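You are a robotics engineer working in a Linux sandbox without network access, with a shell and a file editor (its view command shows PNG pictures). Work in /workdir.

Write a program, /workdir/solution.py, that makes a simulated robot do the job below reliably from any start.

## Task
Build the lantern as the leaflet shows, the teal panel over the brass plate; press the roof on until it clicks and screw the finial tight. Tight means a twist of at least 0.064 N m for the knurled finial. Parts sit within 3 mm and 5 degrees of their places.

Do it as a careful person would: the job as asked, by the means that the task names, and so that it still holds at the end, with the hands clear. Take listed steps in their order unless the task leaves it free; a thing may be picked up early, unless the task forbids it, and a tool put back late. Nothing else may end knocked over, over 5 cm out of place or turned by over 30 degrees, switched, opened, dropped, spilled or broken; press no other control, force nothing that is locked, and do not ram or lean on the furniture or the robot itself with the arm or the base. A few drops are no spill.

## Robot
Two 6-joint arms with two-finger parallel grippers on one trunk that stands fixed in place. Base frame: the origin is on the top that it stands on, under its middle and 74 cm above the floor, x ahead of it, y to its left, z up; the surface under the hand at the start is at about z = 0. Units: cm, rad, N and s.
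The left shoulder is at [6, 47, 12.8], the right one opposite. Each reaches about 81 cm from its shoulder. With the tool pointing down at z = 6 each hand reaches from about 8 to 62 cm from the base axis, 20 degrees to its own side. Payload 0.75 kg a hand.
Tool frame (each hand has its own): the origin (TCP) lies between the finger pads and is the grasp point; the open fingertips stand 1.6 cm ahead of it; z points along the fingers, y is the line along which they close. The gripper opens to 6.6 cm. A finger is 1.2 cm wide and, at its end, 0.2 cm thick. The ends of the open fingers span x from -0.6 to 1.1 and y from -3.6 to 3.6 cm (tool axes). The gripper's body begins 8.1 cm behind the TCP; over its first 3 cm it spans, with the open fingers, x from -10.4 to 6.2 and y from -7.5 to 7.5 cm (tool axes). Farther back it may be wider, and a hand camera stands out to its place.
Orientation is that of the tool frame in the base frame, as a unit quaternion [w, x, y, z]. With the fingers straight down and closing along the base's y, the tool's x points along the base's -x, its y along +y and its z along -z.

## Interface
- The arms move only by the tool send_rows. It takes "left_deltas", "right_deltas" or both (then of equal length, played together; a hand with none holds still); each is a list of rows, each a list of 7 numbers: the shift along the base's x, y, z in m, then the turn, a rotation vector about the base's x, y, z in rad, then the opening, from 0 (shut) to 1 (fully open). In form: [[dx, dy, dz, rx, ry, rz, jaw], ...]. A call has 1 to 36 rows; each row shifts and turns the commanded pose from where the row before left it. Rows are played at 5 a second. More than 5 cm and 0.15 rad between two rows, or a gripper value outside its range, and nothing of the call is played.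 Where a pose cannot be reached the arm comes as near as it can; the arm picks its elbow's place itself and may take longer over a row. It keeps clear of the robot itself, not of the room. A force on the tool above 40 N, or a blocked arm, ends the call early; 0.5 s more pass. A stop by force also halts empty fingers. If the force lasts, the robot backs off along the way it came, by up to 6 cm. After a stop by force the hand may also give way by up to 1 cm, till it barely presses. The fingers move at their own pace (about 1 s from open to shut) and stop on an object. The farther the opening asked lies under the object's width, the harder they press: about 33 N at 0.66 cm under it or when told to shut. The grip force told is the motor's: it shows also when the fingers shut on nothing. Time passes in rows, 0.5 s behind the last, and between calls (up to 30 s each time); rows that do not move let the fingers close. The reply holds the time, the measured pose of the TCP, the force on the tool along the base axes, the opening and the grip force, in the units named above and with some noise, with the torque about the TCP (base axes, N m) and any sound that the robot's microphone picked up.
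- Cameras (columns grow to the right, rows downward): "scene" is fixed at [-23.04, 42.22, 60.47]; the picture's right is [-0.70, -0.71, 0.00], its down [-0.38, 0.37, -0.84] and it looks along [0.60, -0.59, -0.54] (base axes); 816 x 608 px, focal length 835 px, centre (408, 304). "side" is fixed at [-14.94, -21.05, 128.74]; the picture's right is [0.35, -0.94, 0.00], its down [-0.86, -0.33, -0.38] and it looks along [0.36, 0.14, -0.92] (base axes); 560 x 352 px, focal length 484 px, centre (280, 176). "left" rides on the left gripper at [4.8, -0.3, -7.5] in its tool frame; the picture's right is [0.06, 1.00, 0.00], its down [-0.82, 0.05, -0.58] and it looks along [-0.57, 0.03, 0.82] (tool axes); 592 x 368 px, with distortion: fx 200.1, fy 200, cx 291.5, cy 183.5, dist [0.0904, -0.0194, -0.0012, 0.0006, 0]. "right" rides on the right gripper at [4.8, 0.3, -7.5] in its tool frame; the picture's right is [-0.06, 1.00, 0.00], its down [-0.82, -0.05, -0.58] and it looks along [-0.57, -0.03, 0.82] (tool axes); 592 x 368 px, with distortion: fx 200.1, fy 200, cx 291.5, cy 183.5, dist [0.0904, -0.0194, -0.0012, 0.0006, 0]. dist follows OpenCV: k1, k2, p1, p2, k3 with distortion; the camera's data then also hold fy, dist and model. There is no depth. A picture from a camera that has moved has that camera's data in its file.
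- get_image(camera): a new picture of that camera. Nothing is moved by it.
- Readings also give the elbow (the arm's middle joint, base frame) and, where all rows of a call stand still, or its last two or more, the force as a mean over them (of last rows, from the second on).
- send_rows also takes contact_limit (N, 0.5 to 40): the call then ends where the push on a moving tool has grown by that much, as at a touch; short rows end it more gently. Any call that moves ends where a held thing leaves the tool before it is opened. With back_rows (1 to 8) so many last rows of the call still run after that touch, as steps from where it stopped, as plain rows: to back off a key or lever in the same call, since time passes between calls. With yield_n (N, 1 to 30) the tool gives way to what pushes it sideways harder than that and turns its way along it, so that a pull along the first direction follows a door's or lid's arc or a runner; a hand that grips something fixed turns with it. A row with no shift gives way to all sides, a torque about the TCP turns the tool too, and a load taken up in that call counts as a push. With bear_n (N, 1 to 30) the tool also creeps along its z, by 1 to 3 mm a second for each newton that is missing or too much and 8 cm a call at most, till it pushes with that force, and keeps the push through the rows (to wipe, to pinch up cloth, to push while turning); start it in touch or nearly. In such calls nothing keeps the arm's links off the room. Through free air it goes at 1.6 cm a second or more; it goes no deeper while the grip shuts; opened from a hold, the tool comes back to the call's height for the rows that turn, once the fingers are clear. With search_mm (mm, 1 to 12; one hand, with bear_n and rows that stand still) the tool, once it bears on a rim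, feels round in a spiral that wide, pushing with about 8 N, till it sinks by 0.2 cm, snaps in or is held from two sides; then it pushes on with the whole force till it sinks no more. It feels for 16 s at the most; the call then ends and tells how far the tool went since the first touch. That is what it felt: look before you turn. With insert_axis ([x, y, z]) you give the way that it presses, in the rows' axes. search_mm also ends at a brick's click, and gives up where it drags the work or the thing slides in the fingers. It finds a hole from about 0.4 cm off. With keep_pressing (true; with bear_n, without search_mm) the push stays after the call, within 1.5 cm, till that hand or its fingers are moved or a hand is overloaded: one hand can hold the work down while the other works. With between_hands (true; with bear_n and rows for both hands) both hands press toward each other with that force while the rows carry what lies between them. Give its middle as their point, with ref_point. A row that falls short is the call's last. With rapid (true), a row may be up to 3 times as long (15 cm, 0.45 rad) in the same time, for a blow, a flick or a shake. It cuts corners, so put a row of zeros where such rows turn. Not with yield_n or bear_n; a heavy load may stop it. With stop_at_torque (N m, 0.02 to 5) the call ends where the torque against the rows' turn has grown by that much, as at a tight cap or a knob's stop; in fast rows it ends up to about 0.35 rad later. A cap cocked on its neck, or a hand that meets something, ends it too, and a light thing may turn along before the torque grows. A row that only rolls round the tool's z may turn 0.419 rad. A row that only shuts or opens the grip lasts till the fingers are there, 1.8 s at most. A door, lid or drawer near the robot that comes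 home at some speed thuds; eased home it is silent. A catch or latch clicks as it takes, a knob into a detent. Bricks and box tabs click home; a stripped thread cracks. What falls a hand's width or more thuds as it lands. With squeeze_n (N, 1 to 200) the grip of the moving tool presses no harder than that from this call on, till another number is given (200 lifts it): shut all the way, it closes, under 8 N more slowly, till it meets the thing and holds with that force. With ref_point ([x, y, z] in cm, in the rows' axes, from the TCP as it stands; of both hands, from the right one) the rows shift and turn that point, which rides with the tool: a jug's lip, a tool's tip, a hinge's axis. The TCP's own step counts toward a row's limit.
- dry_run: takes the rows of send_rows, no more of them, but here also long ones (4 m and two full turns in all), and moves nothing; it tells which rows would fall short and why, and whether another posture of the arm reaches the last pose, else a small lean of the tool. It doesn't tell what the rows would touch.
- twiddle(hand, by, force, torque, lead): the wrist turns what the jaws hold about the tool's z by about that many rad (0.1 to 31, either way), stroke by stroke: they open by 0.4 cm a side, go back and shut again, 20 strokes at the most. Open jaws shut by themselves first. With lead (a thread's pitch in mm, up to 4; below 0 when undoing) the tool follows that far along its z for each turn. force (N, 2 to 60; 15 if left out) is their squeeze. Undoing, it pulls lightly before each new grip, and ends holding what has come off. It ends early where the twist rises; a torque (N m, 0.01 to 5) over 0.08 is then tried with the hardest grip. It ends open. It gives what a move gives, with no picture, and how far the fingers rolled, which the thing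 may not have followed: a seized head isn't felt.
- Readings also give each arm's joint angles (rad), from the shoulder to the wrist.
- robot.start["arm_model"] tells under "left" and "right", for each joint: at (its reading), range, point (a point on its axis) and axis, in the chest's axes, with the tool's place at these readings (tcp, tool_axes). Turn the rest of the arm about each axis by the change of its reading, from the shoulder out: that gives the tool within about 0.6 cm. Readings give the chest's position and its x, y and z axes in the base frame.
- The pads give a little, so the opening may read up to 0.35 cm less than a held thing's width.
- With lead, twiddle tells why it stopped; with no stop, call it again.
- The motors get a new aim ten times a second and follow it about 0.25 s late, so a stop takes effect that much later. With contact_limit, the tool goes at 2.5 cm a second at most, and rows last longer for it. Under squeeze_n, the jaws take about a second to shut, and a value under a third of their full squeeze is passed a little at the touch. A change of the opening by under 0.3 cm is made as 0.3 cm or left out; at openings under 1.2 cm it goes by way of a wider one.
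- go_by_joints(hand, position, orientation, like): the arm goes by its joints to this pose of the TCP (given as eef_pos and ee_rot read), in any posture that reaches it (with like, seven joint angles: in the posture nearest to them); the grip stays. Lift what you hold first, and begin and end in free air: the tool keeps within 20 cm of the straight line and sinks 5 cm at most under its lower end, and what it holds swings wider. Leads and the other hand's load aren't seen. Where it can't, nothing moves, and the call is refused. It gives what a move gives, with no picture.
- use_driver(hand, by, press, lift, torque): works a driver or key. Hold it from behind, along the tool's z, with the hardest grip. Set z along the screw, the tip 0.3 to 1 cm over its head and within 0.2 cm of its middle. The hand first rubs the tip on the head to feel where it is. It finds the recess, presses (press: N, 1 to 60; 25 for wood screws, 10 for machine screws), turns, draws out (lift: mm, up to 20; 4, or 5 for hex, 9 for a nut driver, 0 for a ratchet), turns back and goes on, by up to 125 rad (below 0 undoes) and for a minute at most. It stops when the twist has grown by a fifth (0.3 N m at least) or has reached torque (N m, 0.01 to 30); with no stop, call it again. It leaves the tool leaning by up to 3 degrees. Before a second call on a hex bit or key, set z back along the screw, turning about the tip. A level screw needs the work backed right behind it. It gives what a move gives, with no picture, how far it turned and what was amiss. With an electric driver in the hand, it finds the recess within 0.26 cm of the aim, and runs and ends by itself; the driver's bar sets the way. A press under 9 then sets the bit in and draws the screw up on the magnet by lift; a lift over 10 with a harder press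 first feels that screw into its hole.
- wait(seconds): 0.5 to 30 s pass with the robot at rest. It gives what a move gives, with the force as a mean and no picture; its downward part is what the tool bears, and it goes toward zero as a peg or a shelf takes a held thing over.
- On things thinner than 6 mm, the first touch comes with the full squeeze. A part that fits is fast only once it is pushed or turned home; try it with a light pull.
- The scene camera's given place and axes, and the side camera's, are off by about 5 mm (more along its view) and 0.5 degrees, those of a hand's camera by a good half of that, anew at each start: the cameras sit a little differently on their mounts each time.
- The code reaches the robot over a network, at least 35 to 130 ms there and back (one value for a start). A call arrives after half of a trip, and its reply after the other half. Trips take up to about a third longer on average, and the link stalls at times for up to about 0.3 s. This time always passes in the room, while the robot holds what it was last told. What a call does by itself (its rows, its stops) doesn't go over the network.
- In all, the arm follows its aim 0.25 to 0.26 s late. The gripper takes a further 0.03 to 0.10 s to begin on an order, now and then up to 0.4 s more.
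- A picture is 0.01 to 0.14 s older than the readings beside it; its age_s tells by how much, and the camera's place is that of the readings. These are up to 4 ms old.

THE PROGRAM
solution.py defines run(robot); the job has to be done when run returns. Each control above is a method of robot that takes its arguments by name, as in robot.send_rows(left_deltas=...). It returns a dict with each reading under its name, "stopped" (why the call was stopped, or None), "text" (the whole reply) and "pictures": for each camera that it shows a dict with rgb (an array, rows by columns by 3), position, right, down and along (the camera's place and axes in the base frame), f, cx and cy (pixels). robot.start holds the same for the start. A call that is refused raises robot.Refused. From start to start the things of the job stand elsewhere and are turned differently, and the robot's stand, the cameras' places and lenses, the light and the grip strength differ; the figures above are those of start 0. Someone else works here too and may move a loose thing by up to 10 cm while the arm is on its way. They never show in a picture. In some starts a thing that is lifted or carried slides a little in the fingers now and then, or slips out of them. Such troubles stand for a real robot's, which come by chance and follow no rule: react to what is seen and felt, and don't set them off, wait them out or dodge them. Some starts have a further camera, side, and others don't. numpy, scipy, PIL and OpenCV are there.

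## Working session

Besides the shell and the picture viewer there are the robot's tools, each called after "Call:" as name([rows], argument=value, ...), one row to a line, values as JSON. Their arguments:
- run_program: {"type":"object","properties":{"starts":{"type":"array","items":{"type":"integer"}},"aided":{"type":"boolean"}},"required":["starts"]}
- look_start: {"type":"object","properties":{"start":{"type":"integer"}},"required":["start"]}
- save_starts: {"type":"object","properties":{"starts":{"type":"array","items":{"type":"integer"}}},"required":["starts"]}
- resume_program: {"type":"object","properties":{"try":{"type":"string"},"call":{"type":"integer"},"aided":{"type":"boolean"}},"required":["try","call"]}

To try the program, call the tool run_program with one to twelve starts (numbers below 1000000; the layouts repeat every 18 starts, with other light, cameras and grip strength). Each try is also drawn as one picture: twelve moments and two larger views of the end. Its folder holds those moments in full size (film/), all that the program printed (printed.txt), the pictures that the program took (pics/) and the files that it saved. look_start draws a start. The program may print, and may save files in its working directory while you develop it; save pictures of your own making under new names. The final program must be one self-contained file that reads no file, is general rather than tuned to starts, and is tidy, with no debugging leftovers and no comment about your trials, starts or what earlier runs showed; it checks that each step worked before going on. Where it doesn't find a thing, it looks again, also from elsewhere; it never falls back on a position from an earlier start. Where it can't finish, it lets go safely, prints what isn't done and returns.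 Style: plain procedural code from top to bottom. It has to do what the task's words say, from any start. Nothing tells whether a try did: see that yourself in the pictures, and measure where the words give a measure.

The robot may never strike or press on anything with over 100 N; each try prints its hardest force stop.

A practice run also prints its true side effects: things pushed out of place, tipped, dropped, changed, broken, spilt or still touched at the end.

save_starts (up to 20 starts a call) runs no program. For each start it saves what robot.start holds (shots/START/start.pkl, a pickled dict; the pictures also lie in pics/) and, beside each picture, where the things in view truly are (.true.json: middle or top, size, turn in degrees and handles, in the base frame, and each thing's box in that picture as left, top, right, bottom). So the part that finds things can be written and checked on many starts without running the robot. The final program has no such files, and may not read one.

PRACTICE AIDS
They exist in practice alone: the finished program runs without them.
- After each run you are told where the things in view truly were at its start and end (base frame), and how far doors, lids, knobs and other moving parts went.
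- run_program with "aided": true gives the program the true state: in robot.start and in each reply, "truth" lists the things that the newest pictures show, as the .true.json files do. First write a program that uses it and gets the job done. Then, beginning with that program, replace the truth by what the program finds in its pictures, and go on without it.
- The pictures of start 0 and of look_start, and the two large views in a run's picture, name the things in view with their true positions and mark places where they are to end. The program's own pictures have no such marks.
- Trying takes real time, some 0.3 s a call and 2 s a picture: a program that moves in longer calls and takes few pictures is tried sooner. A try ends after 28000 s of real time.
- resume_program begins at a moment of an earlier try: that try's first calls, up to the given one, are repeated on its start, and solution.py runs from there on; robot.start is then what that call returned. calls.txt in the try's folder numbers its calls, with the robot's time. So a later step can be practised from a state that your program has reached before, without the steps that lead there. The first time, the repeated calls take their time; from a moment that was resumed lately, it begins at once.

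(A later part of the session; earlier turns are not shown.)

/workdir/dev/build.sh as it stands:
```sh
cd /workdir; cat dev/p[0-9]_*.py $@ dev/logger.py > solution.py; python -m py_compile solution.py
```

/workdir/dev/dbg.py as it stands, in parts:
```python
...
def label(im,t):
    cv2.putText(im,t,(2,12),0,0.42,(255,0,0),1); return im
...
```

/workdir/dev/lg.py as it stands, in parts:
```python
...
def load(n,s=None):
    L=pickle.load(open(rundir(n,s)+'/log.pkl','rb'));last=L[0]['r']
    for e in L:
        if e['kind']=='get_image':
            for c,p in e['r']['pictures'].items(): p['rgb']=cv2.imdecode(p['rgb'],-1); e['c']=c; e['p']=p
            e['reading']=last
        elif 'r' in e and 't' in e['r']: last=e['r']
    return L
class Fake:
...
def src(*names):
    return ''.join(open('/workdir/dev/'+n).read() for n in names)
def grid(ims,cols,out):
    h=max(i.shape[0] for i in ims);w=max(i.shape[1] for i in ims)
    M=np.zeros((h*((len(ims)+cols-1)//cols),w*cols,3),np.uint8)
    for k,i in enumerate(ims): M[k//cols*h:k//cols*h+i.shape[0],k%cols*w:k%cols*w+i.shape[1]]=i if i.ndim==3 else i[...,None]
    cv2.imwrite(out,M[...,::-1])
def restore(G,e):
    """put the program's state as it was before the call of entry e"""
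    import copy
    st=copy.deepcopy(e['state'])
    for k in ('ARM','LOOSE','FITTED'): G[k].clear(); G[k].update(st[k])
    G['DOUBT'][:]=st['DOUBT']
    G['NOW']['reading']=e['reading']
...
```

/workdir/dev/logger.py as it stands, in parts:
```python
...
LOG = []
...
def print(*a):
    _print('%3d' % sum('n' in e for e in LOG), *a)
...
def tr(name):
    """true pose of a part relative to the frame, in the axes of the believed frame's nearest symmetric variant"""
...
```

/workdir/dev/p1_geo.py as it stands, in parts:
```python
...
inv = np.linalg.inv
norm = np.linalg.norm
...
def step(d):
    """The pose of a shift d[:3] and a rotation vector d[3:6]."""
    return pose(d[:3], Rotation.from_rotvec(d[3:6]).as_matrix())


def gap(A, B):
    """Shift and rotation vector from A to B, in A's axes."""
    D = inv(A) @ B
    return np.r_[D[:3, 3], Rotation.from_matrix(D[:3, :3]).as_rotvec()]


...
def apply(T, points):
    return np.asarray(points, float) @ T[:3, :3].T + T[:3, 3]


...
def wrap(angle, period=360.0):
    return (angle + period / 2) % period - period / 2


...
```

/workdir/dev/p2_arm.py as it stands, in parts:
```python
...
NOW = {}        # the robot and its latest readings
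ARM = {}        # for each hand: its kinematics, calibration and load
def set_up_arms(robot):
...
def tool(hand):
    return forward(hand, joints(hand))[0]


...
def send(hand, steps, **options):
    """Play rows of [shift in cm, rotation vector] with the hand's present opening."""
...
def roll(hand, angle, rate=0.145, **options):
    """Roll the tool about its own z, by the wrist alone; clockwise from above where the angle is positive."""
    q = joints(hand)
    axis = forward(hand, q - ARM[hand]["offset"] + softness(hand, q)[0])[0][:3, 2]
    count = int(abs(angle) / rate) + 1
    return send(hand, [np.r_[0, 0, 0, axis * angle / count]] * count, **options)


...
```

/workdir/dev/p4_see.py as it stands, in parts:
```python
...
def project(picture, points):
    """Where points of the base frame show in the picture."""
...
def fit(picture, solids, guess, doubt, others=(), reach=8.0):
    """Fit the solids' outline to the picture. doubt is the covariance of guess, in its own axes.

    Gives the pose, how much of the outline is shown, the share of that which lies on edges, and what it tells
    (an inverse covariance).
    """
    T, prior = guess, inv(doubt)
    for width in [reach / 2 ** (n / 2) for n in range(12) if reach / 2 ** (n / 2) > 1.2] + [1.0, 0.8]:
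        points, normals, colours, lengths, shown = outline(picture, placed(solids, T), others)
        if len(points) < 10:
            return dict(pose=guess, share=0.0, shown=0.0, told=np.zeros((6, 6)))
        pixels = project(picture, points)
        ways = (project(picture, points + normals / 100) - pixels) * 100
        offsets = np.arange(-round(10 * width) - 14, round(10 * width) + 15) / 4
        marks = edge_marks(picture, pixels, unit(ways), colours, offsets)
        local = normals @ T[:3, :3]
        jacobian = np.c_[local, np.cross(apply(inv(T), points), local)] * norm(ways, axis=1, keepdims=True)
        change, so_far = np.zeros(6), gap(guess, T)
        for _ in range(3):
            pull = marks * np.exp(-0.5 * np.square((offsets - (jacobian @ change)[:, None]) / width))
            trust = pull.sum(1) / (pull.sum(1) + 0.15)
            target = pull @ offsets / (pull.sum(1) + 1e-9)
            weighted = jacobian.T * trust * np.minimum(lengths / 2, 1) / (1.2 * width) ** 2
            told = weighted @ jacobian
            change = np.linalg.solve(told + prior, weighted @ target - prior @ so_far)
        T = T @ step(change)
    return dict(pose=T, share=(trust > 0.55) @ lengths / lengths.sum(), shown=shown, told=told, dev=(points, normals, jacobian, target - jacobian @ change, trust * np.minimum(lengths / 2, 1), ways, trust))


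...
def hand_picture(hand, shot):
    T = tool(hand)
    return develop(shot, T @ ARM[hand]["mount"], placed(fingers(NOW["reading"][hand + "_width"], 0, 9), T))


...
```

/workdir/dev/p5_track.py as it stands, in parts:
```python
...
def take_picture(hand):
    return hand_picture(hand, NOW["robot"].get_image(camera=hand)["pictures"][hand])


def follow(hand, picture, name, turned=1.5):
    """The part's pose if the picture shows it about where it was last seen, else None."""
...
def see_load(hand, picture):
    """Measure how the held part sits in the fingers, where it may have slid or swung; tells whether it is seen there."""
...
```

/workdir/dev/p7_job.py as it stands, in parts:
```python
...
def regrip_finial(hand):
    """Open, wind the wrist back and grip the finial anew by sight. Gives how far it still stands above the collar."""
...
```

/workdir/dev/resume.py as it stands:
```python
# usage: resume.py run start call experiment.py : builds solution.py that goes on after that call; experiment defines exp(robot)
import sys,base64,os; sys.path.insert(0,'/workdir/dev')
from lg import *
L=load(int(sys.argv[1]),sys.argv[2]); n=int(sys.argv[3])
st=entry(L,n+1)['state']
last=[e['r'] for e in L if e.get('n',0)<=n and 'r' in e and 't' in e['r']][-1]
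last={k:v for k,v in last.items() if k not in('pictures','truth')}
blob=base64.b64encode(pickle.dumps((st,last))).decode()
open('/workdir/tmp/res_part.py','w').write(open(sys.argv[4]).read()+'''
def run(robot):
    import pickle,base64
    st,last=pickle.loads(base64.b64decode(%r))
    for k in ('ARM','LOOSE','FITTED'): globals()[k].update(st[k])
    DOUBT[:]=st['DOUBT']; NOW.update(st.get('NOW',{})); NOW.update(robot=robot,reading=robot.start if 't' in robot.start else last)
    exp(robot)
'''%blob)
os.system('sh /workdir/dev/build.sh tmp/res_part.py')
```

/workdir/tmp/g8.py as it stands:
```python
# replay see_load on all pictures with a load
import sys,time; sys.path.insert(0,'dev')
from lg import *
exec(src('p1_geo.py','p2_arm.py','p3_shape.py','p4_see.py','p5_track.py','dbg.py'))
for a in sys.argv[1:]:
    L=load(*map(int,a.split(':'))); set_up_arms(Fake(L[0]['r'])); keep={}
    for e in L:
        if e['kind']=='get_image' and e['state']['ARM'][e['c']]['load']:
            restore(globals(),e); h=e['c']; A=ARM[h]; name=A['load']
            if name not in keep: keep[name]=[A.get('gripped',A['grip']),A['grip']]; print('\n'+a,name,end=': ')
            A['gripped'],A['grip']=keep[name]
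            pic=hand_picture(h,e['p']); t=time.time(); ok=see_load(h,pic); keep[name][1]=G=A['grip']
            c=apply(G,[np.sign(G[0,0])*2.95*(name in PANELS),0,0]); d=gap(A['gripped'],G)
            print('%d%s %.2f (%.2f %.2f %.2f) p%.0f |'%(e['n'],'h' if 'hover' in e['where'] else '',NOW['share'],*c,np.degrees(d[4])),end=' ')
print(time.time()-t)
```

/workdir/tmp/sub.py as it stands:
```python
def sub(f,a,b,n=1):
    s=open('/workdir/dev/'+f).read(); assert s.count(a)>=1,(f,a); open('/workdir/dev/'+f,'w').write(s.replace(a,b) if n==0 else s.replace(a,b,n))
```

Call:
run_program(starts=[1], aided=true)

```text
start 1: the program ran to its end; ended at 495 s after 333 calls; force stops 0; side effects: lan finial is still touched; picture: runs/024_start1/film.png
truly, at the start (base frame, cm): lantern frame middle [29.9, -2.0, 4.8], turned -14.0 degrees; teal lantern panel middle [36.4, 24.1, 4.5], turned -95.0 degrees; pink lantern panel middle [26.2, 25.0, 4.5], turned -95.0 degrees; brown lantern panel middle [41.1, 23.7, 4.5], turned -95.0 degrees; gold lantern panel middle [31.2, 24.5, 4.5], turned -95.0 degrees; battery candle middle [28.9, -18.4, 3.9], turned -87.0 degrees; lantern roof middle [39.2, -24.9, 3.2], turned -87.0 degrees; knurled finial middle [28.8, -27.4, 2.1], turned -87.0 degrees; panel tray middle [33.8, 24.3, 0.9], turned -95.0 degrees; lantern tray middle [34.7, -24.1, 0.6], turned -87.0 degrees; fretwork lantern leaflet middle [60.5, -0.8, 13.3], turned -92.0 degrees; pink t-shirt middle [31.5, 50.7, 2.2], its own corners (two of the hem, then the upper outer ends) [[33.8, 45.6, 0.3], [30.9, 51.1, 0.2], [37.7, 53.9, 0.1], [20.0, 46.3, 0.2]], the middle of its top edge [28.0, 55.2, 0.2], 22% lying open
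truly, at the end (base frame, cm): lantern frame middle [18.5, 1.9, 4.8], turned -42.0 degrees; teal lantern panel middle [16.2, -0.7, 5.6], turned -42.0 degrees; pink lantern panel middle [21.0, -0.4, 5.6], turned 48.0 degrees; brown lantern panel middle [20.8, 4.4, 5.6], turned -42.0 degrees; gold lantern panel middle [16.0, 4.2, 5.6], turned 48.0 degrees; battery candle middle [18.5, 1.8, 5.0], turned -39.0 degrees; lantern roof middle [18.5, 1.9, 11.6], turned -42.0 degrees; knurled finial middle [18.5, 1.9, 14.9], turned 115.0 degrees; panel tray middle [33.7, 24.3, 0.9], turned -95.0 degrees; pink t-shirt middle [31.5, 50.7, 2.2], its own corners (two of the hem, then the upper outer ends) [[33.8, 45.6, 0.3], [30.9, 51.1, 0.2], [37.7, 53.9, 0.1], [20.0, 46.3, 0.2]], the middle of its top edge [28.0, 55.2, 0.2], 22% lying open; lantern tray middle [34.7, -24.1, 0.6], turned -87.0 degrees; fretwork lantern leaflet middle [60.5, -0.8, 13.3], turned -92.0 degrees
 z7.6 y0 t1 F[19.2, 1.9] -39 t0
180   lower 0.53 T(-0.13 3.50) z1.7 y0 t1 F[19.2, 1.8] -39 t0
182   lower 0.18 T(0.01 3.48) z1.6 y0 t1 F[19.2, 1.8] -39 t0
185   left brown [-0.   -0.01 -0.08] [0.8  0.25] T(0.01 3.48) z1.6 y0 t0 F[19.2, 1.8] -39 t0
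195 gold attempt 0 off [0.   0.   0.19] width 0.19
198   hover 0 True [-0.07 -0.02  0.09] grip [0.49 0.01 7.59] T(-3.45 -0.35) z10.2 y-1 t8 F[19.2, 1.8] -39 t0
200   lower 0.08 T(-3.51 -0.27) z9.1 y0 t8 F[19.2, 1.8] -39 t0
202   lower 0.01 T(-3.42 -0.01) z7.6 y-1 t0 F[19.2, 1.8] -38 t0
204   lower 0.00 T(-3.48 0.01) z1.6 y0 t1 F[19.2, 1.8] -39 t0
208   left gold [ 0.   -0.11 -0.15] [1.   0.31] T(-3.41 0.07) z1.6 y0 t0 F[19.2, 1.8] -39 t0
222 roof attempt 0 off [-0.06  0.   -0.18] width 2.08
227   hover 1 True [-0.02 -0.07 -0.08] grip [0.26 0.01 4.43] T(11.03 0.05) z10.4 y0 t0 F[19.2, 1.8] -39 t0
233   lower 0.24 T(0.01 0.14) z9.1 y0 t0 F[19.2, 1.8] -39 t0
235    [call 235: heard: snap]
235   pressed 26 snap
239   left roof [-0. -0.  0.] [1.   0.82] T(-0.00 0.00) z9.0 y0 t0 F[19.2, 1.9] -39 t0
250 finial attempt 0 off [ 0.15 -0.   -0.01] width 2.08
255   hover 1 True [-0.05  0.03 -0.04] grip [ 0.26 -0.01  2.14] T(-0.00 0.00) z14.7 y-8 t0 F[19.2, 1.9] -39 t0
257   lower 0.07 T(-0.06 0.08) z13.9 y-8 t0 F[19.2, 1.8] -39 t0
259   first T(-0.05 0.22) z13.9 y-20 t1 F[19.0, 1.7] -40 t1
267   regrip 2 z 13.78 [1.   0.71] T(0.00 0.00) z13.8 y-19 t0 F[18.9, 1.7] -41 t0
269   stroke 4.99 M -0.02 w 2.08 z 15.91
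281   regrip 4 z 13.69 [1.   0.72] T(0.00 0.00) z13.8 y-40 t0 F[18.7, 1.5] -39 t0
283   stroke 4.99 M 0.05 w 2.05 z 16.00
289   regrip 1 z 13.63 [0.95 0.71] T(0.01 0.14) z13.7 y34 t0 F[18.6, 1.5] -39 t0
291   stroke 4.99 M 0.0 w 2.11 z 15.48
299   regrip 2 z 13.55 [0.94 0.73] T(0.00 0.00) z13.6 y21 t0 F[18.6, 1.7] -41 t0
301   stroke 4.99 M 0.02 w 2.08 z 15.56
311   regrip 3 z 13.48 [1.   0.71] T(0.08 0.06) z13.5 y3 t0 F[18.5, 1.7] -40 t0
313   stroke 4.99 M 0.02 w 2.05 z 15.46
321   regrip 2 z 13.38 [0.97 0.71] T(-0.06 0.08) z13.5 y-12 t0 F[18.5, 1.7] -40 t0
323   stroke 5.00 M 0.09 w 2.11 z 15.43
331   regrip 2 z 13.32 [0.94 0.71] T(0.08 0.07) z13.4 y-27 t0 F[18.4, 1.8] -41 t0
333    [call 333 send_rows stopped: stopped in row 23 (right hand): the torque grew by the amount asked; the commanded pose is now the measured one]
333    [call 333: stopped in row 23 (right hand): the torque grew by the amount asked; the commanded pose is now the measured one]
333   stroke 3.14 M -0.09 w 2.05 z 15.44
333 real 335 s, cpu 55 s
```

```bash
cd /workdir; head -42 runs/024_start1/printed.txt | cut -c1-130; cat > tmp/exp.py <<'E'
def st(tag, hand='right'):
    take_picture(hand)
    r = NOW["reading"]
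    T={t['name']:t for t in LOG[-1]['r']['truth']}
    print(tag, 'z %.2f'%tool(hand)[2, 3], 'F', r[hand + "_contact_force"][2], 'M', r[hand + "_moment"][2], 'w', r[hand + "_width"], 'q6', r[hand + "_joint angles"][6], tr('finial'), wrap(T['knurled finial']['yaw']-T['lantern frame']['yaw']))
def exp(robot):
    hand = 'right'
    NOW['heard']=''
    send(hand, [np.zeros(6)]*3)
    st('stopped')
    regrip_finial(hand)
    send(hand, [np.zeros(6)]*6, bear_n=12)
    st('bear')
    for i in range(12):
        roll(hand, 0.15, 0.051, bear_n=12)
        st('r')
E
python dev/resume.py 24 1 332 tmp/exp.py; tail -2 runs/024_start1/calls.txt
```

```text
 10 frame attempt 0 off [-0.11  0.   -0.11] width 1.36
 18 frame at [19.25  1.35 -0.01] 45.0 True
 30 candle attempt 0 off [ 0.08 -0.    0.08] width 3.66
 35   hover 1 True [0.13 0.01 0.14] grip [ 0.5  -0.01  4.57] T(0.00 0.14) z10.8 y1 t1 F[19.4, 1.5] -44 t0
 43   hover 3 True [-0.   0.  -0.2] grip [ 0.48 -0.01  4.59] T(-0.07 0.07) z2.2 y1 t0 F[19.4, 1.5] -44 t0
 45   lower 0.45 T(-0.07 -0.07) z1.9 y1 t0 F[19.4, 1.5] -44 t0
 57   hover 5 True [-0.18  0.04  0.05] grip [ 0.5  -0.01  4.55] T(-0.07 -0.07) z2.5 y1 t0 F[19.4, 1.5] -44 t0
 59   lower 0.26 T(-0.00 0.00) z1.7 y1 t0 F[19.4, 1.5] -44 t0
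 61   hover 0 True [-0.02 -0.02  0.03] grip [ 0.48 -0.01  4.57] T(-0.00 0.00) z2.4 y1 t0 F[19.4, 1.5] -44 t0
 63   lower 0.20 T(-0.07 0.07) z1.8 y1 t0 F[19.4, 1.5] -44 t0
 66   left candle [0.02 0.04 0.08] [0.85 1.  ] T(-0.07 0.07) z1.6 y1 t0 F[19.4, 1.5] -44 t0
 75 teal attempt 0 off [-0.03 -0.    0.  ] width 0.19
 82   hover 2 True [ 0.15  0.02 -0.11] grip [0.35 0.07 6.64] T(-0.48 -3.39) z9.9 y-1 t8 F[19.4, 1.5] -44 t0
 84   lower 0.10 T(-0.34 -3.39) z9.1 y0 t8 F[19.4, 1.5] -44 t0
 86   lower 0.35 T(0.00 -3.39) z7.8 y0 t1 F[19.2, 1.5] -45 t0
 88   lower -0.15 T(0.01 -3.32) z1.7 y0 t1 F[19.2, 1.5] -44 t0
 91   left teal [ 0.   -0.03 -0.01] [1.   0.31] T(0.08 -3.40) z1.6 y0 t0 F[19.2, 1.5] -44 t0
101 pink attempt 0 off [ 0.04 -0.    0.14] width 0.19
108   hover 2 True [ 0.04  0.04 -0.23] grip [0.36 0.03 7.05] T(3.46 -0.41) z10.0 y0 t8 F[19.2, 1.5] -44 t0
110   lower 0.43 T(3.46 -0.41) z9.3 y0 t8 F[19.2, 1.5] -44 t0
114   hover 1 True [0.15 0.03 0.02] grip [0.35 0.03 6.82] T(3.53 -0.49) z10.0 y0 t8 F[19.2, 1.5] -44 t0
116   lower -0.27 T(3.46 -0.41) z8.8 y0 t8 F[19.2, 1.5] -44 t0
118   lower 0.16 T(3.46 0.07) z7.6 y0 t1 F[19.2, 1.5] -45 t0
120   lower 0.21 T(3.40 0.08) z1.7 y0 t1 F[19.2, 1.5] -44 t0
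123   left pink [-0.   -0.01  0.02] [1.   0.32] T(3.47 0.15) z1.6 y0 t0 F[19.2, 1.5] -44 t0
133 brown attempt 0 off [-0.05 -0.    0.04] width 0.19
142   hover 3 True [-0.03  0.01  0.18] grip [0.36 0.06 6.62] T(-0.36 3.54) z10.3 y0 t8 F[19.2, 1.5] -44 t0
144   lower 0.06 T(-0.15 3.47) z9.1 y0 t8 F[19.2, 1.5] -44 t0
146   lower 2.03 T(0.48 3.22) z9.1 y-5 t7 F[19.5, 1.6] -39 t5
158   hover 5 True [ 0.09  0.01 -0.4 ] grip [-0.77 -0.    6.82] T(-0.49 3.46) z10.3 y-1 t1 F[19.2, 1.9] -39 t0
160   lower 0.35 T(-0.41 3.53) z9.7 y-1 t1 F[19.2, 1.9] -39 t0
162   lower 2.29 T(0.23 3.53) z7.9 y-1 t18 F[18.8, 2.2] -39 t6
174   hover 5 True [-0.05  0.08 -0.04] grip [1.1  0.05 6.49] T(-0.35 3.45) z10.1 y-1 t9 F[19.2, 1.9] -39 t0
176   lower 0.25 T(-0.55 3.54) z9.2 y0 t8 F[19.2, 1.9] -39 t0
178   lower -0.01 T(-0.13 3.50) z7.6 y0 t1 F[19.2, 1.9] -39 t0
180   lower 0.53 T(-0.13 3.50) z1.7 y0 t1 F[19.2, 1.8] -39 t0
182   lower 0.18 T(0.01 3.48) z1.6 y0 t1 F[19.2, 1.8] -39 t0
185   left brown [-0.   -0.01 -0.08] [0.8  0.25] T(0.01 3.48) z1.6 y0 t0 F[19.2, 1.8] -39 t0
195 gold attempt 0 off [0.   0.   0.19] width 0.19
198   hover 0 True [-0.07 -0.02  0.09] grip [0.49 0.01 7.59] T(-3.45 -0.35) z10.2 y-1 t8 F[19.2, 1.8] -39 t0
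200   lower 0.08 T(-3.51 -0.27) z9.1 y0 t8 F[19.2, 1.8] -39 t0
202   lower 0.01 T(-3.42 -0.01) z7.6 y-1 t0 F[19.2, 1.8] -38 t0
332 489.7 s send_rows
333 495.4 s send_rows
```

Call:
resume_program(try="024_start1", call=333, aided=true)

```text
start 1: the program ran to its end; ended at 521 s after 34 calls; force stops 0; side effects: lan roof is still touched; lan finial is still touched; picture: runs/025_start1/film.png
truly, at the start (base frame, cm): lantern frame middle [29.9, -2.0, 4.8], turned -14.0 degrees; teal lantern panel middle [36.4, 24.1, 4.5], turned -95.0 degrees; pink lantern panel middle [26.2, 25.0, 4.5], turned -95.0 degrees; brown lantern panel middle [41.1, 23.7, 4.5], turned -95.0 degrees; gold lantern panel middle [31.2, 24.5, 4.5], turned -95.0 degrees; battery candle middle [28.9, -18.4, 3.9], turned -87.0 degrees; lantern roof middle [39.2, -24.9, 3.2], turned -87.0 degrees; knurled finial middle [28.8, -27.4, 2.1], turned -87.0 degrees; panel tray middle [33.8, 24.3, 0.9], turned -95.0 degrees; lantern tray middle [34.7, -24.1, 0.6], turned -87.0 degrees; fretwork lantern leaflet middle [60.5, -0.8, 13.3], turned -92.0 degrees; pink t-shirt middle [31.5, 50.7, 2.2], its own corners (two of the hem, then the upper outer ends) [[33.8, 45.6, 0.3], [30.9, 51.1, 0.2], [37.7, 53.9, 0.1], [20.0, 46.3, 0.2]], the middle of its top edge [28.0, 55.2, 0.2], 22% lying open
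truly, at the end (base frame, cm): lantern frame middle [17.7, 2.7, 4.8], turned -70.0 degrees; teal lantern panel middle [14.5, 1.6, 5.6], turned -70.0 degrees; pink lantern panel middle [18.8, -0.5, 5.6], turned 20.0 degrees; brown lantern panel middle [21.0, 3.9, 5.6], turned -70.0 degrees; gold lantern panel middle [16.6, 6.0, 5.6], turned 20.0 degrees; battery candle middle [17.7, 2.7, 5.0], turned -67.0 degrees; lantern roof middle [17.7, 2.7, 11.6], turned -70.0 degrees; knurled finial middle [17.7, 2.7, 14.9], turned 87.0 degrees; panel tray middle [33.7, 24.3, 0.9], turned -95.0 degrees; pink t-shirt middle [31.5, 50.7, 2.2], its own corners (two of the hem, then the upper outer ends) [[33.8, 45.6, 0.3], [30.9, 51.1, 0.2], [37.7, 53.9, 0.1], [20.0, 46.3, 0.2]], the middle of its top edge [28.0, 55.2, 0.2], 22% lying open; lantern tray middle [34.7, -24.1, 0.6], turned -87.0 degrees; fretwork lantern leaflet middle [60.5, -0.8, 13.3], turned -92.0 degrees
  2 stopped z 15.44 F 0.1 M -0.06 w 2.05 q6 0.665 T(-0.00 0.00) z13.3 y-23 t0 F[18.5, 1.9] -42 t0 157.0
  7   regrip 1 z 13.26 [0.97 0.72] T(-0.07 0.07) z13.3 y-23 t0 F[18.5, 1.8] -42 t0
 10 bear z 15.46 F 16.7 M 0.05 w 2.08 q6 -2.478 T(-0.07 0.07) z13.3 y-23 t0 F[18.5, 1.9] -42 t0 157.0
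 12 r z 15.38 F 8.8 M 0.31 w 2.08 q6 -2.361 T(0.00 0.14) z13.3 y-23 t0 F[18.4, 1.9] -44 t0 157.0
 14 r z 15.20 F 18.4 M 0.17 w 2.11 q6 -2.199 T(0.00 0.14) z13.3 y-23 t0 F[18.4, 1.9] -44 t0 157.0
 16 r z 15.12 F 19.1 M 0.09 w 2.11 q6 -2.051 T(0.00 0.14) z13.3 y-23 t0 F[18.4, 1.9] -44 t0 157.0
 18 r z 14.97 F 16.8 M 0.19 w 2.05 q6 -1.904 T(0.00 0.14) z13.3 y-23 t0 F[18.4, 1.9] -44 t0 157.0
 20 r z 14.85 F 20.4 M 0.39 w 1.98 q6 -1.775 T(0.00 0.14) z13.3 y-23 t0 F[18.4, 1.9] -44 t0 157.0
 22 r z 14.79 F 16.3 M 0.54 w 1.98 q6 -1.637 T(0.00 0.00) z13.3 y-23 t0 F[18.8, 1.9] -50 t0 157.0
 24 r z 14.79 F 13.7 M 0.39 w 2.01 q6 -1.482 T(0.06 0.08) z13.3 y-23 t0 F[18.7, 1.9] -51 t0 157.0
 26 r z 14.74 F 14.2 M 0.25 w 2.01 q6 -1.316 T(-0.08 0.06) z13.3 y-23 t0 F[18.7, 1.9] -51 t0 157.0
 28 r z 14.75 F 19.1 M 0.27 w 1.95 q6 -1.175 T(-0.22 0.05) z13.3 y-23 t1 F[18.7, 1.9] -51 t1 157.0
 30 r z 14.80 F 6.6 M 0.04 w 1.95 q6 -1.018 T(-0.08 0.05) z13.4 y-23 t1 F[18.2, 2.1] -57 t1 157.0
 32 r z 14.77 F 21.0 M 0.27 w 1.95 q6 -0.883 T(-0.01 0.22) z13.4 y-22 t1 F[17.6, 2.3] -65 t1 158.0
 34 r z 14.73 F 9.0 M 0.24 w 1.92 q6 -0.735 T(0.00 0.00) z13.3 y-23 t0 F[17.7, 2.7] -70 t0 157.0
 34 real 26 s, cpu 2 s
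```

```bash
cd /workdir
cat > tmp/ed.py <<'E'
exec(open('/workdir/tmp/sub.py').read())
sub('p4_see.py','T, prior = guess, inv(doubt)','T, prior = guess, block_diag(inv(doubt), 1 / 0.5 ** 2)     # the seventh unknown: by how many pixels the edges bloom')
sub('p4_see.py','''        jacobian = np.c_[local, np.cross(apply(inv(T), points), local)] * norm(ways, axis=1, keepdims=True)
        change, so_far = np.zeros(6), gap(guess, T)
''','''        jacobian = np.c_[local, np.cross(apply(inv(T), points), local)] * norm(ways, axis=1, keepdims=True)
        jacobian = np.c_[jacobian, np.ones(len(points))]
        change, so_far = np.zeros(7), np.r_[gap(guess, T), 0]
''')
sub('p4_see.py','''        T = T @ step(change)
''','''        T = T @ step(change)
    told = told[:6, :6] - np.outer(told[6, :6], told[6, :6]) / (told + prior)[6, 6]
''')
E
python tmp/ed.py; python tmp/g8.py 14:1 12:7 24:1 | grep -v -e candle -e roof -e finial; cat tmp/g4.py
```

```text
14:1 teal: 52h 0.93 (3.23 0.05 6.82) p0 | 54h 0.89 (3.26 0.07 6.79) p0 | 56h 0.88 (3.26 0.09 6.76) p0 | 58h 0.88 (3.26 0.08 6.77) p0 | 60h 0.85 (3.29 0.09 6.68) p0 | 62 0.96 (3.44 0.16 6.68) p-2 | 64 0.93 (3.54 0.13 6.54) p-2 | 66 0.88 (4.35 0.09 6.08) p-12 | 
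12:7 teal: 63h 0.95 (3.60 0.09 7.64) p-1 | 65h 0.92 (3.58 0.08 7.64) p-1 | 67h 0.97 (3.58 0.09 7.65) p-1 | 69h 0.95 (3.59 0.09 7.63) p-1 | 71 0.90 (3.40 0.10 7.77) p1 | 73 0.97 (3.53 0.09 7.60) p-0 | 75 0.97 (3.47 0.10 7.73) p0 | 77 1.00 (3.46 0.09 7.69) p-0 | 
12:7 pink: 89h 0.99 (3.31 -0.02 7.77) p-0 | 91h 0.92 (3.30 0.01 7.79) p0 | 93h 0.99 (3.30 0.01 7.79) p0 | 95h 1.00 (3.33 0.00 7.68) p0 | 97h 1.00 (3.31 0.00 7.77) p-0 | 99h 0.93 (3.30 0.02 7.78) p0 | 102 0.96 (3.44 -0.00 7.61) p-1 | 104 1.00 (3.43 -0.00 7.62) p-1 | 106 0.97 (3.34 0.01 7.75) p-0 | 108 1.00 (3.34 0.02 7.82) p-0 | 
12:7 brown: 125h 0.90 (3.54 0.10 7.70) p-1 | 127h 0.90 (3.50 0.10 7.83) p-1 | 129h 0.93 (3.38 0.13 8.53) p0 | 131h 0.96 (3.36 0.13 8.55) p1 | 133 0.95 (3.36 0.14 8.54) p1 | 135 0.88 (3.35 0.13 8.53) p1 | 137 0.86 (3.40 0.12 8.60) p0 | 139 1.00 (3.35 0.09 8.20) p0 | 
12:7 gold: 152h 0.97 (3.38 0.02 7.76) p-0 | 154h 0.99 (3.36 0.02 7.79) p-0 | 156h 0.98 (3.37 0.02 7.79) p-0 | 158h 0.99 (3.39 0.02 7.78) p-0 | 160h 0.99 (3.37 0.02 7.78) p-0 | 162 0.97 (3.35 0.02 7.79) p0 | 164 0.99 (3.34 0.02 7.80) p0 | 166 0.99 (3.35 0.03 7.80) p-0 | 168 1.00 (3.28 0.00 8.17) p-0 | 
24:1 teal: 78h 0.82 (3.28 0.05 6.64) p0 | 80h 0.89 (3.29 0.07 6.63) p0 | 82h 0.90 (3.26 0.08 6.89) p0 | 84 0.91 (3.38 0.06 6.47) p-0 | 86 0.79 (3.44 0.02 6.49) p-1 | 88 1.00 (3.32 -0.01 7.01) p-0 | 
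24:1 pink: 104h 1.00 (3.34 0.05 6.81) p0 | 106h 0.94 (3.38 0.01 6.78) p0 | 108h 0.93 (3.34 0.02 6.78) p1 | 110 0.97 (3.36 0.02 6.73) p0 | 112h 0.95 (3.33 0.03 6.79) p1 | 114h 0.96 (3.31 0.03 6.84) p1 | 116 0.95 (3.34 0.01 6.82) p0 | 118 0.91 (3.39 -0.01 6.79) p-0 | 120 0.85 (3.37 0.03 6.79) p-0 | 
24:1 brown: 136h 0.89 (3.32 0.05 6.62) p-0 | 138h 0.89 (3.34 0.05 6.55) p-0 | 140h 0.91 (3.31 0.06 6.58) p0 | 142h 0.90 (3.31 0.05 6.62) p0 | 144 0.96 (3.21 0.11 6.68) p1 | 146 0.83 (3.04 0.12 6.67) p3 | 148h 0.83 (2.84 0.09 6.79) p5 | 150h 0.85 (2.09 0.10 7.02) p12 | 152h 0.71 (2.07 0.01 7.12) p12 | 154h 0.63 (2.11 0.03 7.08) p12 | 156h 0.62 (2.05 0.01 7.12) p12 | 158h 0.63 (2.08 0.03 7.88) p12 | 160 0.63 (2.21 0.04 7.86) p11 | 162 0.68 (3.61 0.10 6.42) p-4 | 164h 0.63 (3.57 0.08 6.45) p-3 | 166h 0.87 (3.57 0.07 6.47) p-3 | 168h 0.90 (4.08 0.05 5.81) p-8 | 170h 0.86 (4.02 0.05 6.04) p-8 | 172h 0.91 (4.01 0.05 6.04) p-8 | 174h 0.91 (4.02 0.05 6.06) p-8 | 176 0.90 (4.12 0.07 5.92) p-9 | 178 0.89 (3.59 0.11 6.36) p-3 | 180 0.96 (4.40 0.00 5.53) p-12 | 182 0.95 (4.36 0.00 5.60) p-12 | 
24:1 gold: 198h 0.94 (3.45 0.02 7.50) p-0 | 200 0.98 (3.48 0.02 7.48) p-1 | 202 0.96 (3.49 0.02 7.46) p-1 | 204 0.92 (3.33 0.11 7.33) p0 | 
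# usage: g4.py run start calls... : load fit zoomed
import sys; sys.path.insert(0,'dev')
from lg import *
exec(src('p1_geo.py','p2_arm.py','p3_shape.py','p4_see.py','p5_track.py','dbg.py'))
L=load(int(sys.argv[1]),sys.argv[2])
set_up_arms(Fake(L[0]['r']))
ims=[]; _fit=fit; last={}
def fit(*a,**k):
    A.append(_fit(*a,**k)); return A[-1]
for n in map(int,sys.argv[3:]):
    e=entry(L,n); restore(globals(),e); h=e['c']
    pic=hand_picture(h,e['p']); g0=ARM[h]['grip']; ARM[h].setdefault('gripped',g0); A=[]
    ok=see_load(h,pic); f=max(A,key=lambda f:f['share']); print([(round(f['share'],2),round(gap(tool(h)@PINCH,f['pose'])[2],2)) for f in A])
    print(n,ok,round(f['share'],2),g0[:3,3],ARM[h]['grip'][:3,3],np.degrees(gap(g0,ARM[h]['grip'])[3:]),ARM[h]['mount'][:3,3])
    im=showfit(pic,f,6)
    ims.append(label(im[6*60:6*230,6*270:6*310].copy() if ARM[h]['load'] in PANELS else im[6*70:6*230,6*240:6*350].copy(),str(n)))
grid(ims,8,'tmp/a.png')
```

```bash
cd /workdir; sed -i 's/im=showfit(pic,f,6)/im=showfit(pic,f,4)/; s/im\[6\*60:6\*230,6\*270:6\*310\]/im[4*50:4*260,4*266:4*314]/; s/im\[6\*70:6\*230,6\*240:6\*350\]/im[4*70:4*230,4*240:4*350]/; s/; print(\[(round(f.*$//' tmp/g4.py; python tmp/g4.py 24 1 142 144 146 148 150 158 160 174
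```

```text
142 True 0.9 [0.35 0.06 6.57] [0.36 0.05 6.61] [ 0.14 -0.22 -0.  ] [ 5.07 -0.35 -7.73]
144 True 0.96 [0.36 0.06 6.62] [0.26 0.11 6.63] [-0.4   0.78 -0.  ] [ 5.07 -0.35 -7.73]
146 True 0.83 [0.24 0.11 6.64] [0.09 0.12 6.52] [-0.17  2.06  0.01] [ 5.07 -0.35 -7.73]
148 True 0.83 [0.19 0.13 6.49] [-0.1   0.08  6.54] [0.49 2.69 0.04] [ 5.07 -0.35 -7.73]
150 True 0.85 [-0.13  0.1   6.57] [-0.79  0.1   6.38] [-0.05  7.59  0.12] [ 5.07 -0.35 -7.72]
158 True 0.63 [-0.82 -0.    6.48] [-0.81  0.03  7.27] [-0.04 -0.49  0.  ] [ 5.07 -0.35 -7.72]
160 True 0.63 [-0.77 -0.    6.82] [-0.74  0.02  6.49] [-0.26 -0.58  0.  ] [ 5.07 -0.35 -7.72]
174 True 0.91 [1.09 0.06 6.48] [1.1  0.05 6.49] [ 0.05 -0.01  0.  ] [ 5.07 -0.35 -7.72]
```

View /workdir/tmp/a.png

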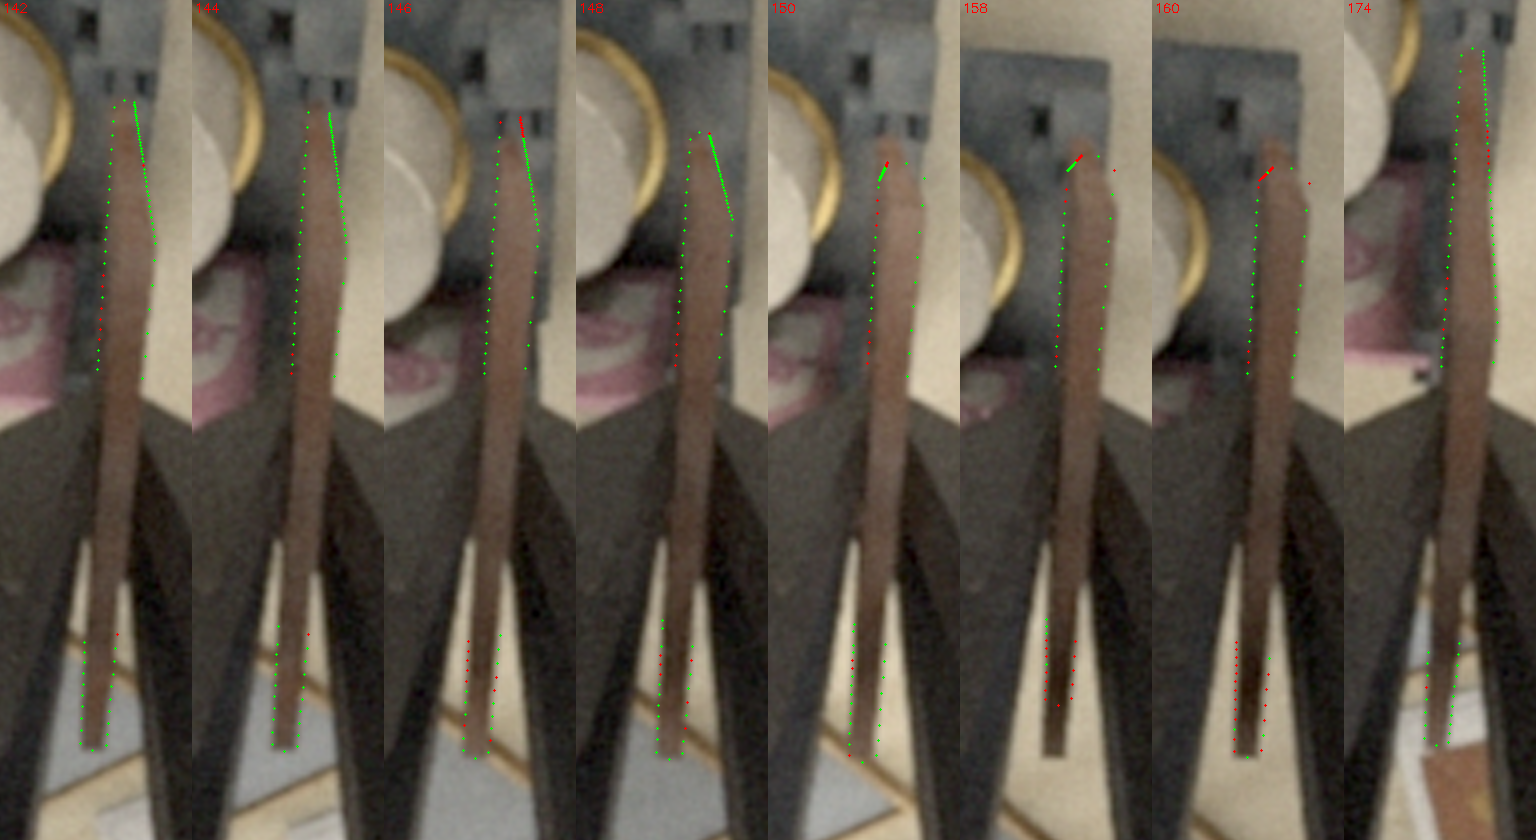

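```bash
cd /workdir; cat > tmp/g9.py <<'E'
# last hover picture of each panel entry: slot as the frame fit predicts it
import sys; sys.path.insert(0,'dev')
from lg import *
exec(src('p1_geo.py','p2_arm.py','p3_shape.py','p4_see.py','p5_track.py','dbg.py'))
ims=[]
for a in sys.argv[1:]:
    L=load(*map(int,a.split(':'))); set_up_arms(Fake(L[0]['r'])); last={}
    for e in L:
        if e['kind']=='get_image' and 'fit_panel' in e['where']:
            nm=e['state']['ARM'][e['c']]['load']
            if 'hover' in e['where']: h_=e
            elif nm and nm not in last: last[nm]=h_
    for name,e in last.items():
        restore(globals(),e); h=e['c']; ARM[h].setdefault('gripped',ARM[h]['grip']); pic=hand_picture(h,e['p']); see_load(h,pic)
        F=follow(h,pic,'frame'); k=9
        im=cv2.resize((255*(pic['lens']['rgb']/255.)**0.7).astype(np.uint8),None,fx=k,fy=k,interpolation=cv2.INTER_CUBIC)
        T=tool(h)@ARM[h]['grip']; c=apply(T,[np.sign(ARM[h]['grip'][0,0])*2.95,0,0]); cl=apply(inv(F),c)
        s=np.sign(cl[:2]); along=0 if abs(cl[0])<abs(cl[1]) else 1
        def P(u,v):
            p=np.zeros(3); p[along]=s[along]*u; p[1-along]=s[1-along]*v; p[2]=9.6
            return tuple(((project(pic,apply(F,p))+0.5)*k).astype(int).tolist())
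        for poly in ([(2.6,3.26),(3.0,3.26),(3.0,3.63),(2.6,3.63)],[(2.6,4),(4,4),(4,2.6)]):
            for p in poly: cv2.circle(im,P(*p),2,(255,0,0),-1)
        cv2.circle(im,tuple(((project(pic,c)+0.5)*k).astype(int).tolist()),2,(0,0,255),-1)
        u=P(3.2,3.3); ims.append(label(im[u[1]-130:u[1]+150,u[0]-125:u[0]+125].copy(),'%s %d %s'%(a,e['n'],name)))
grid(ims,6,'tmp/a.png')
E
python tmp/g9.py 24:1 14:3 12:7
```

```text
(no output)
```

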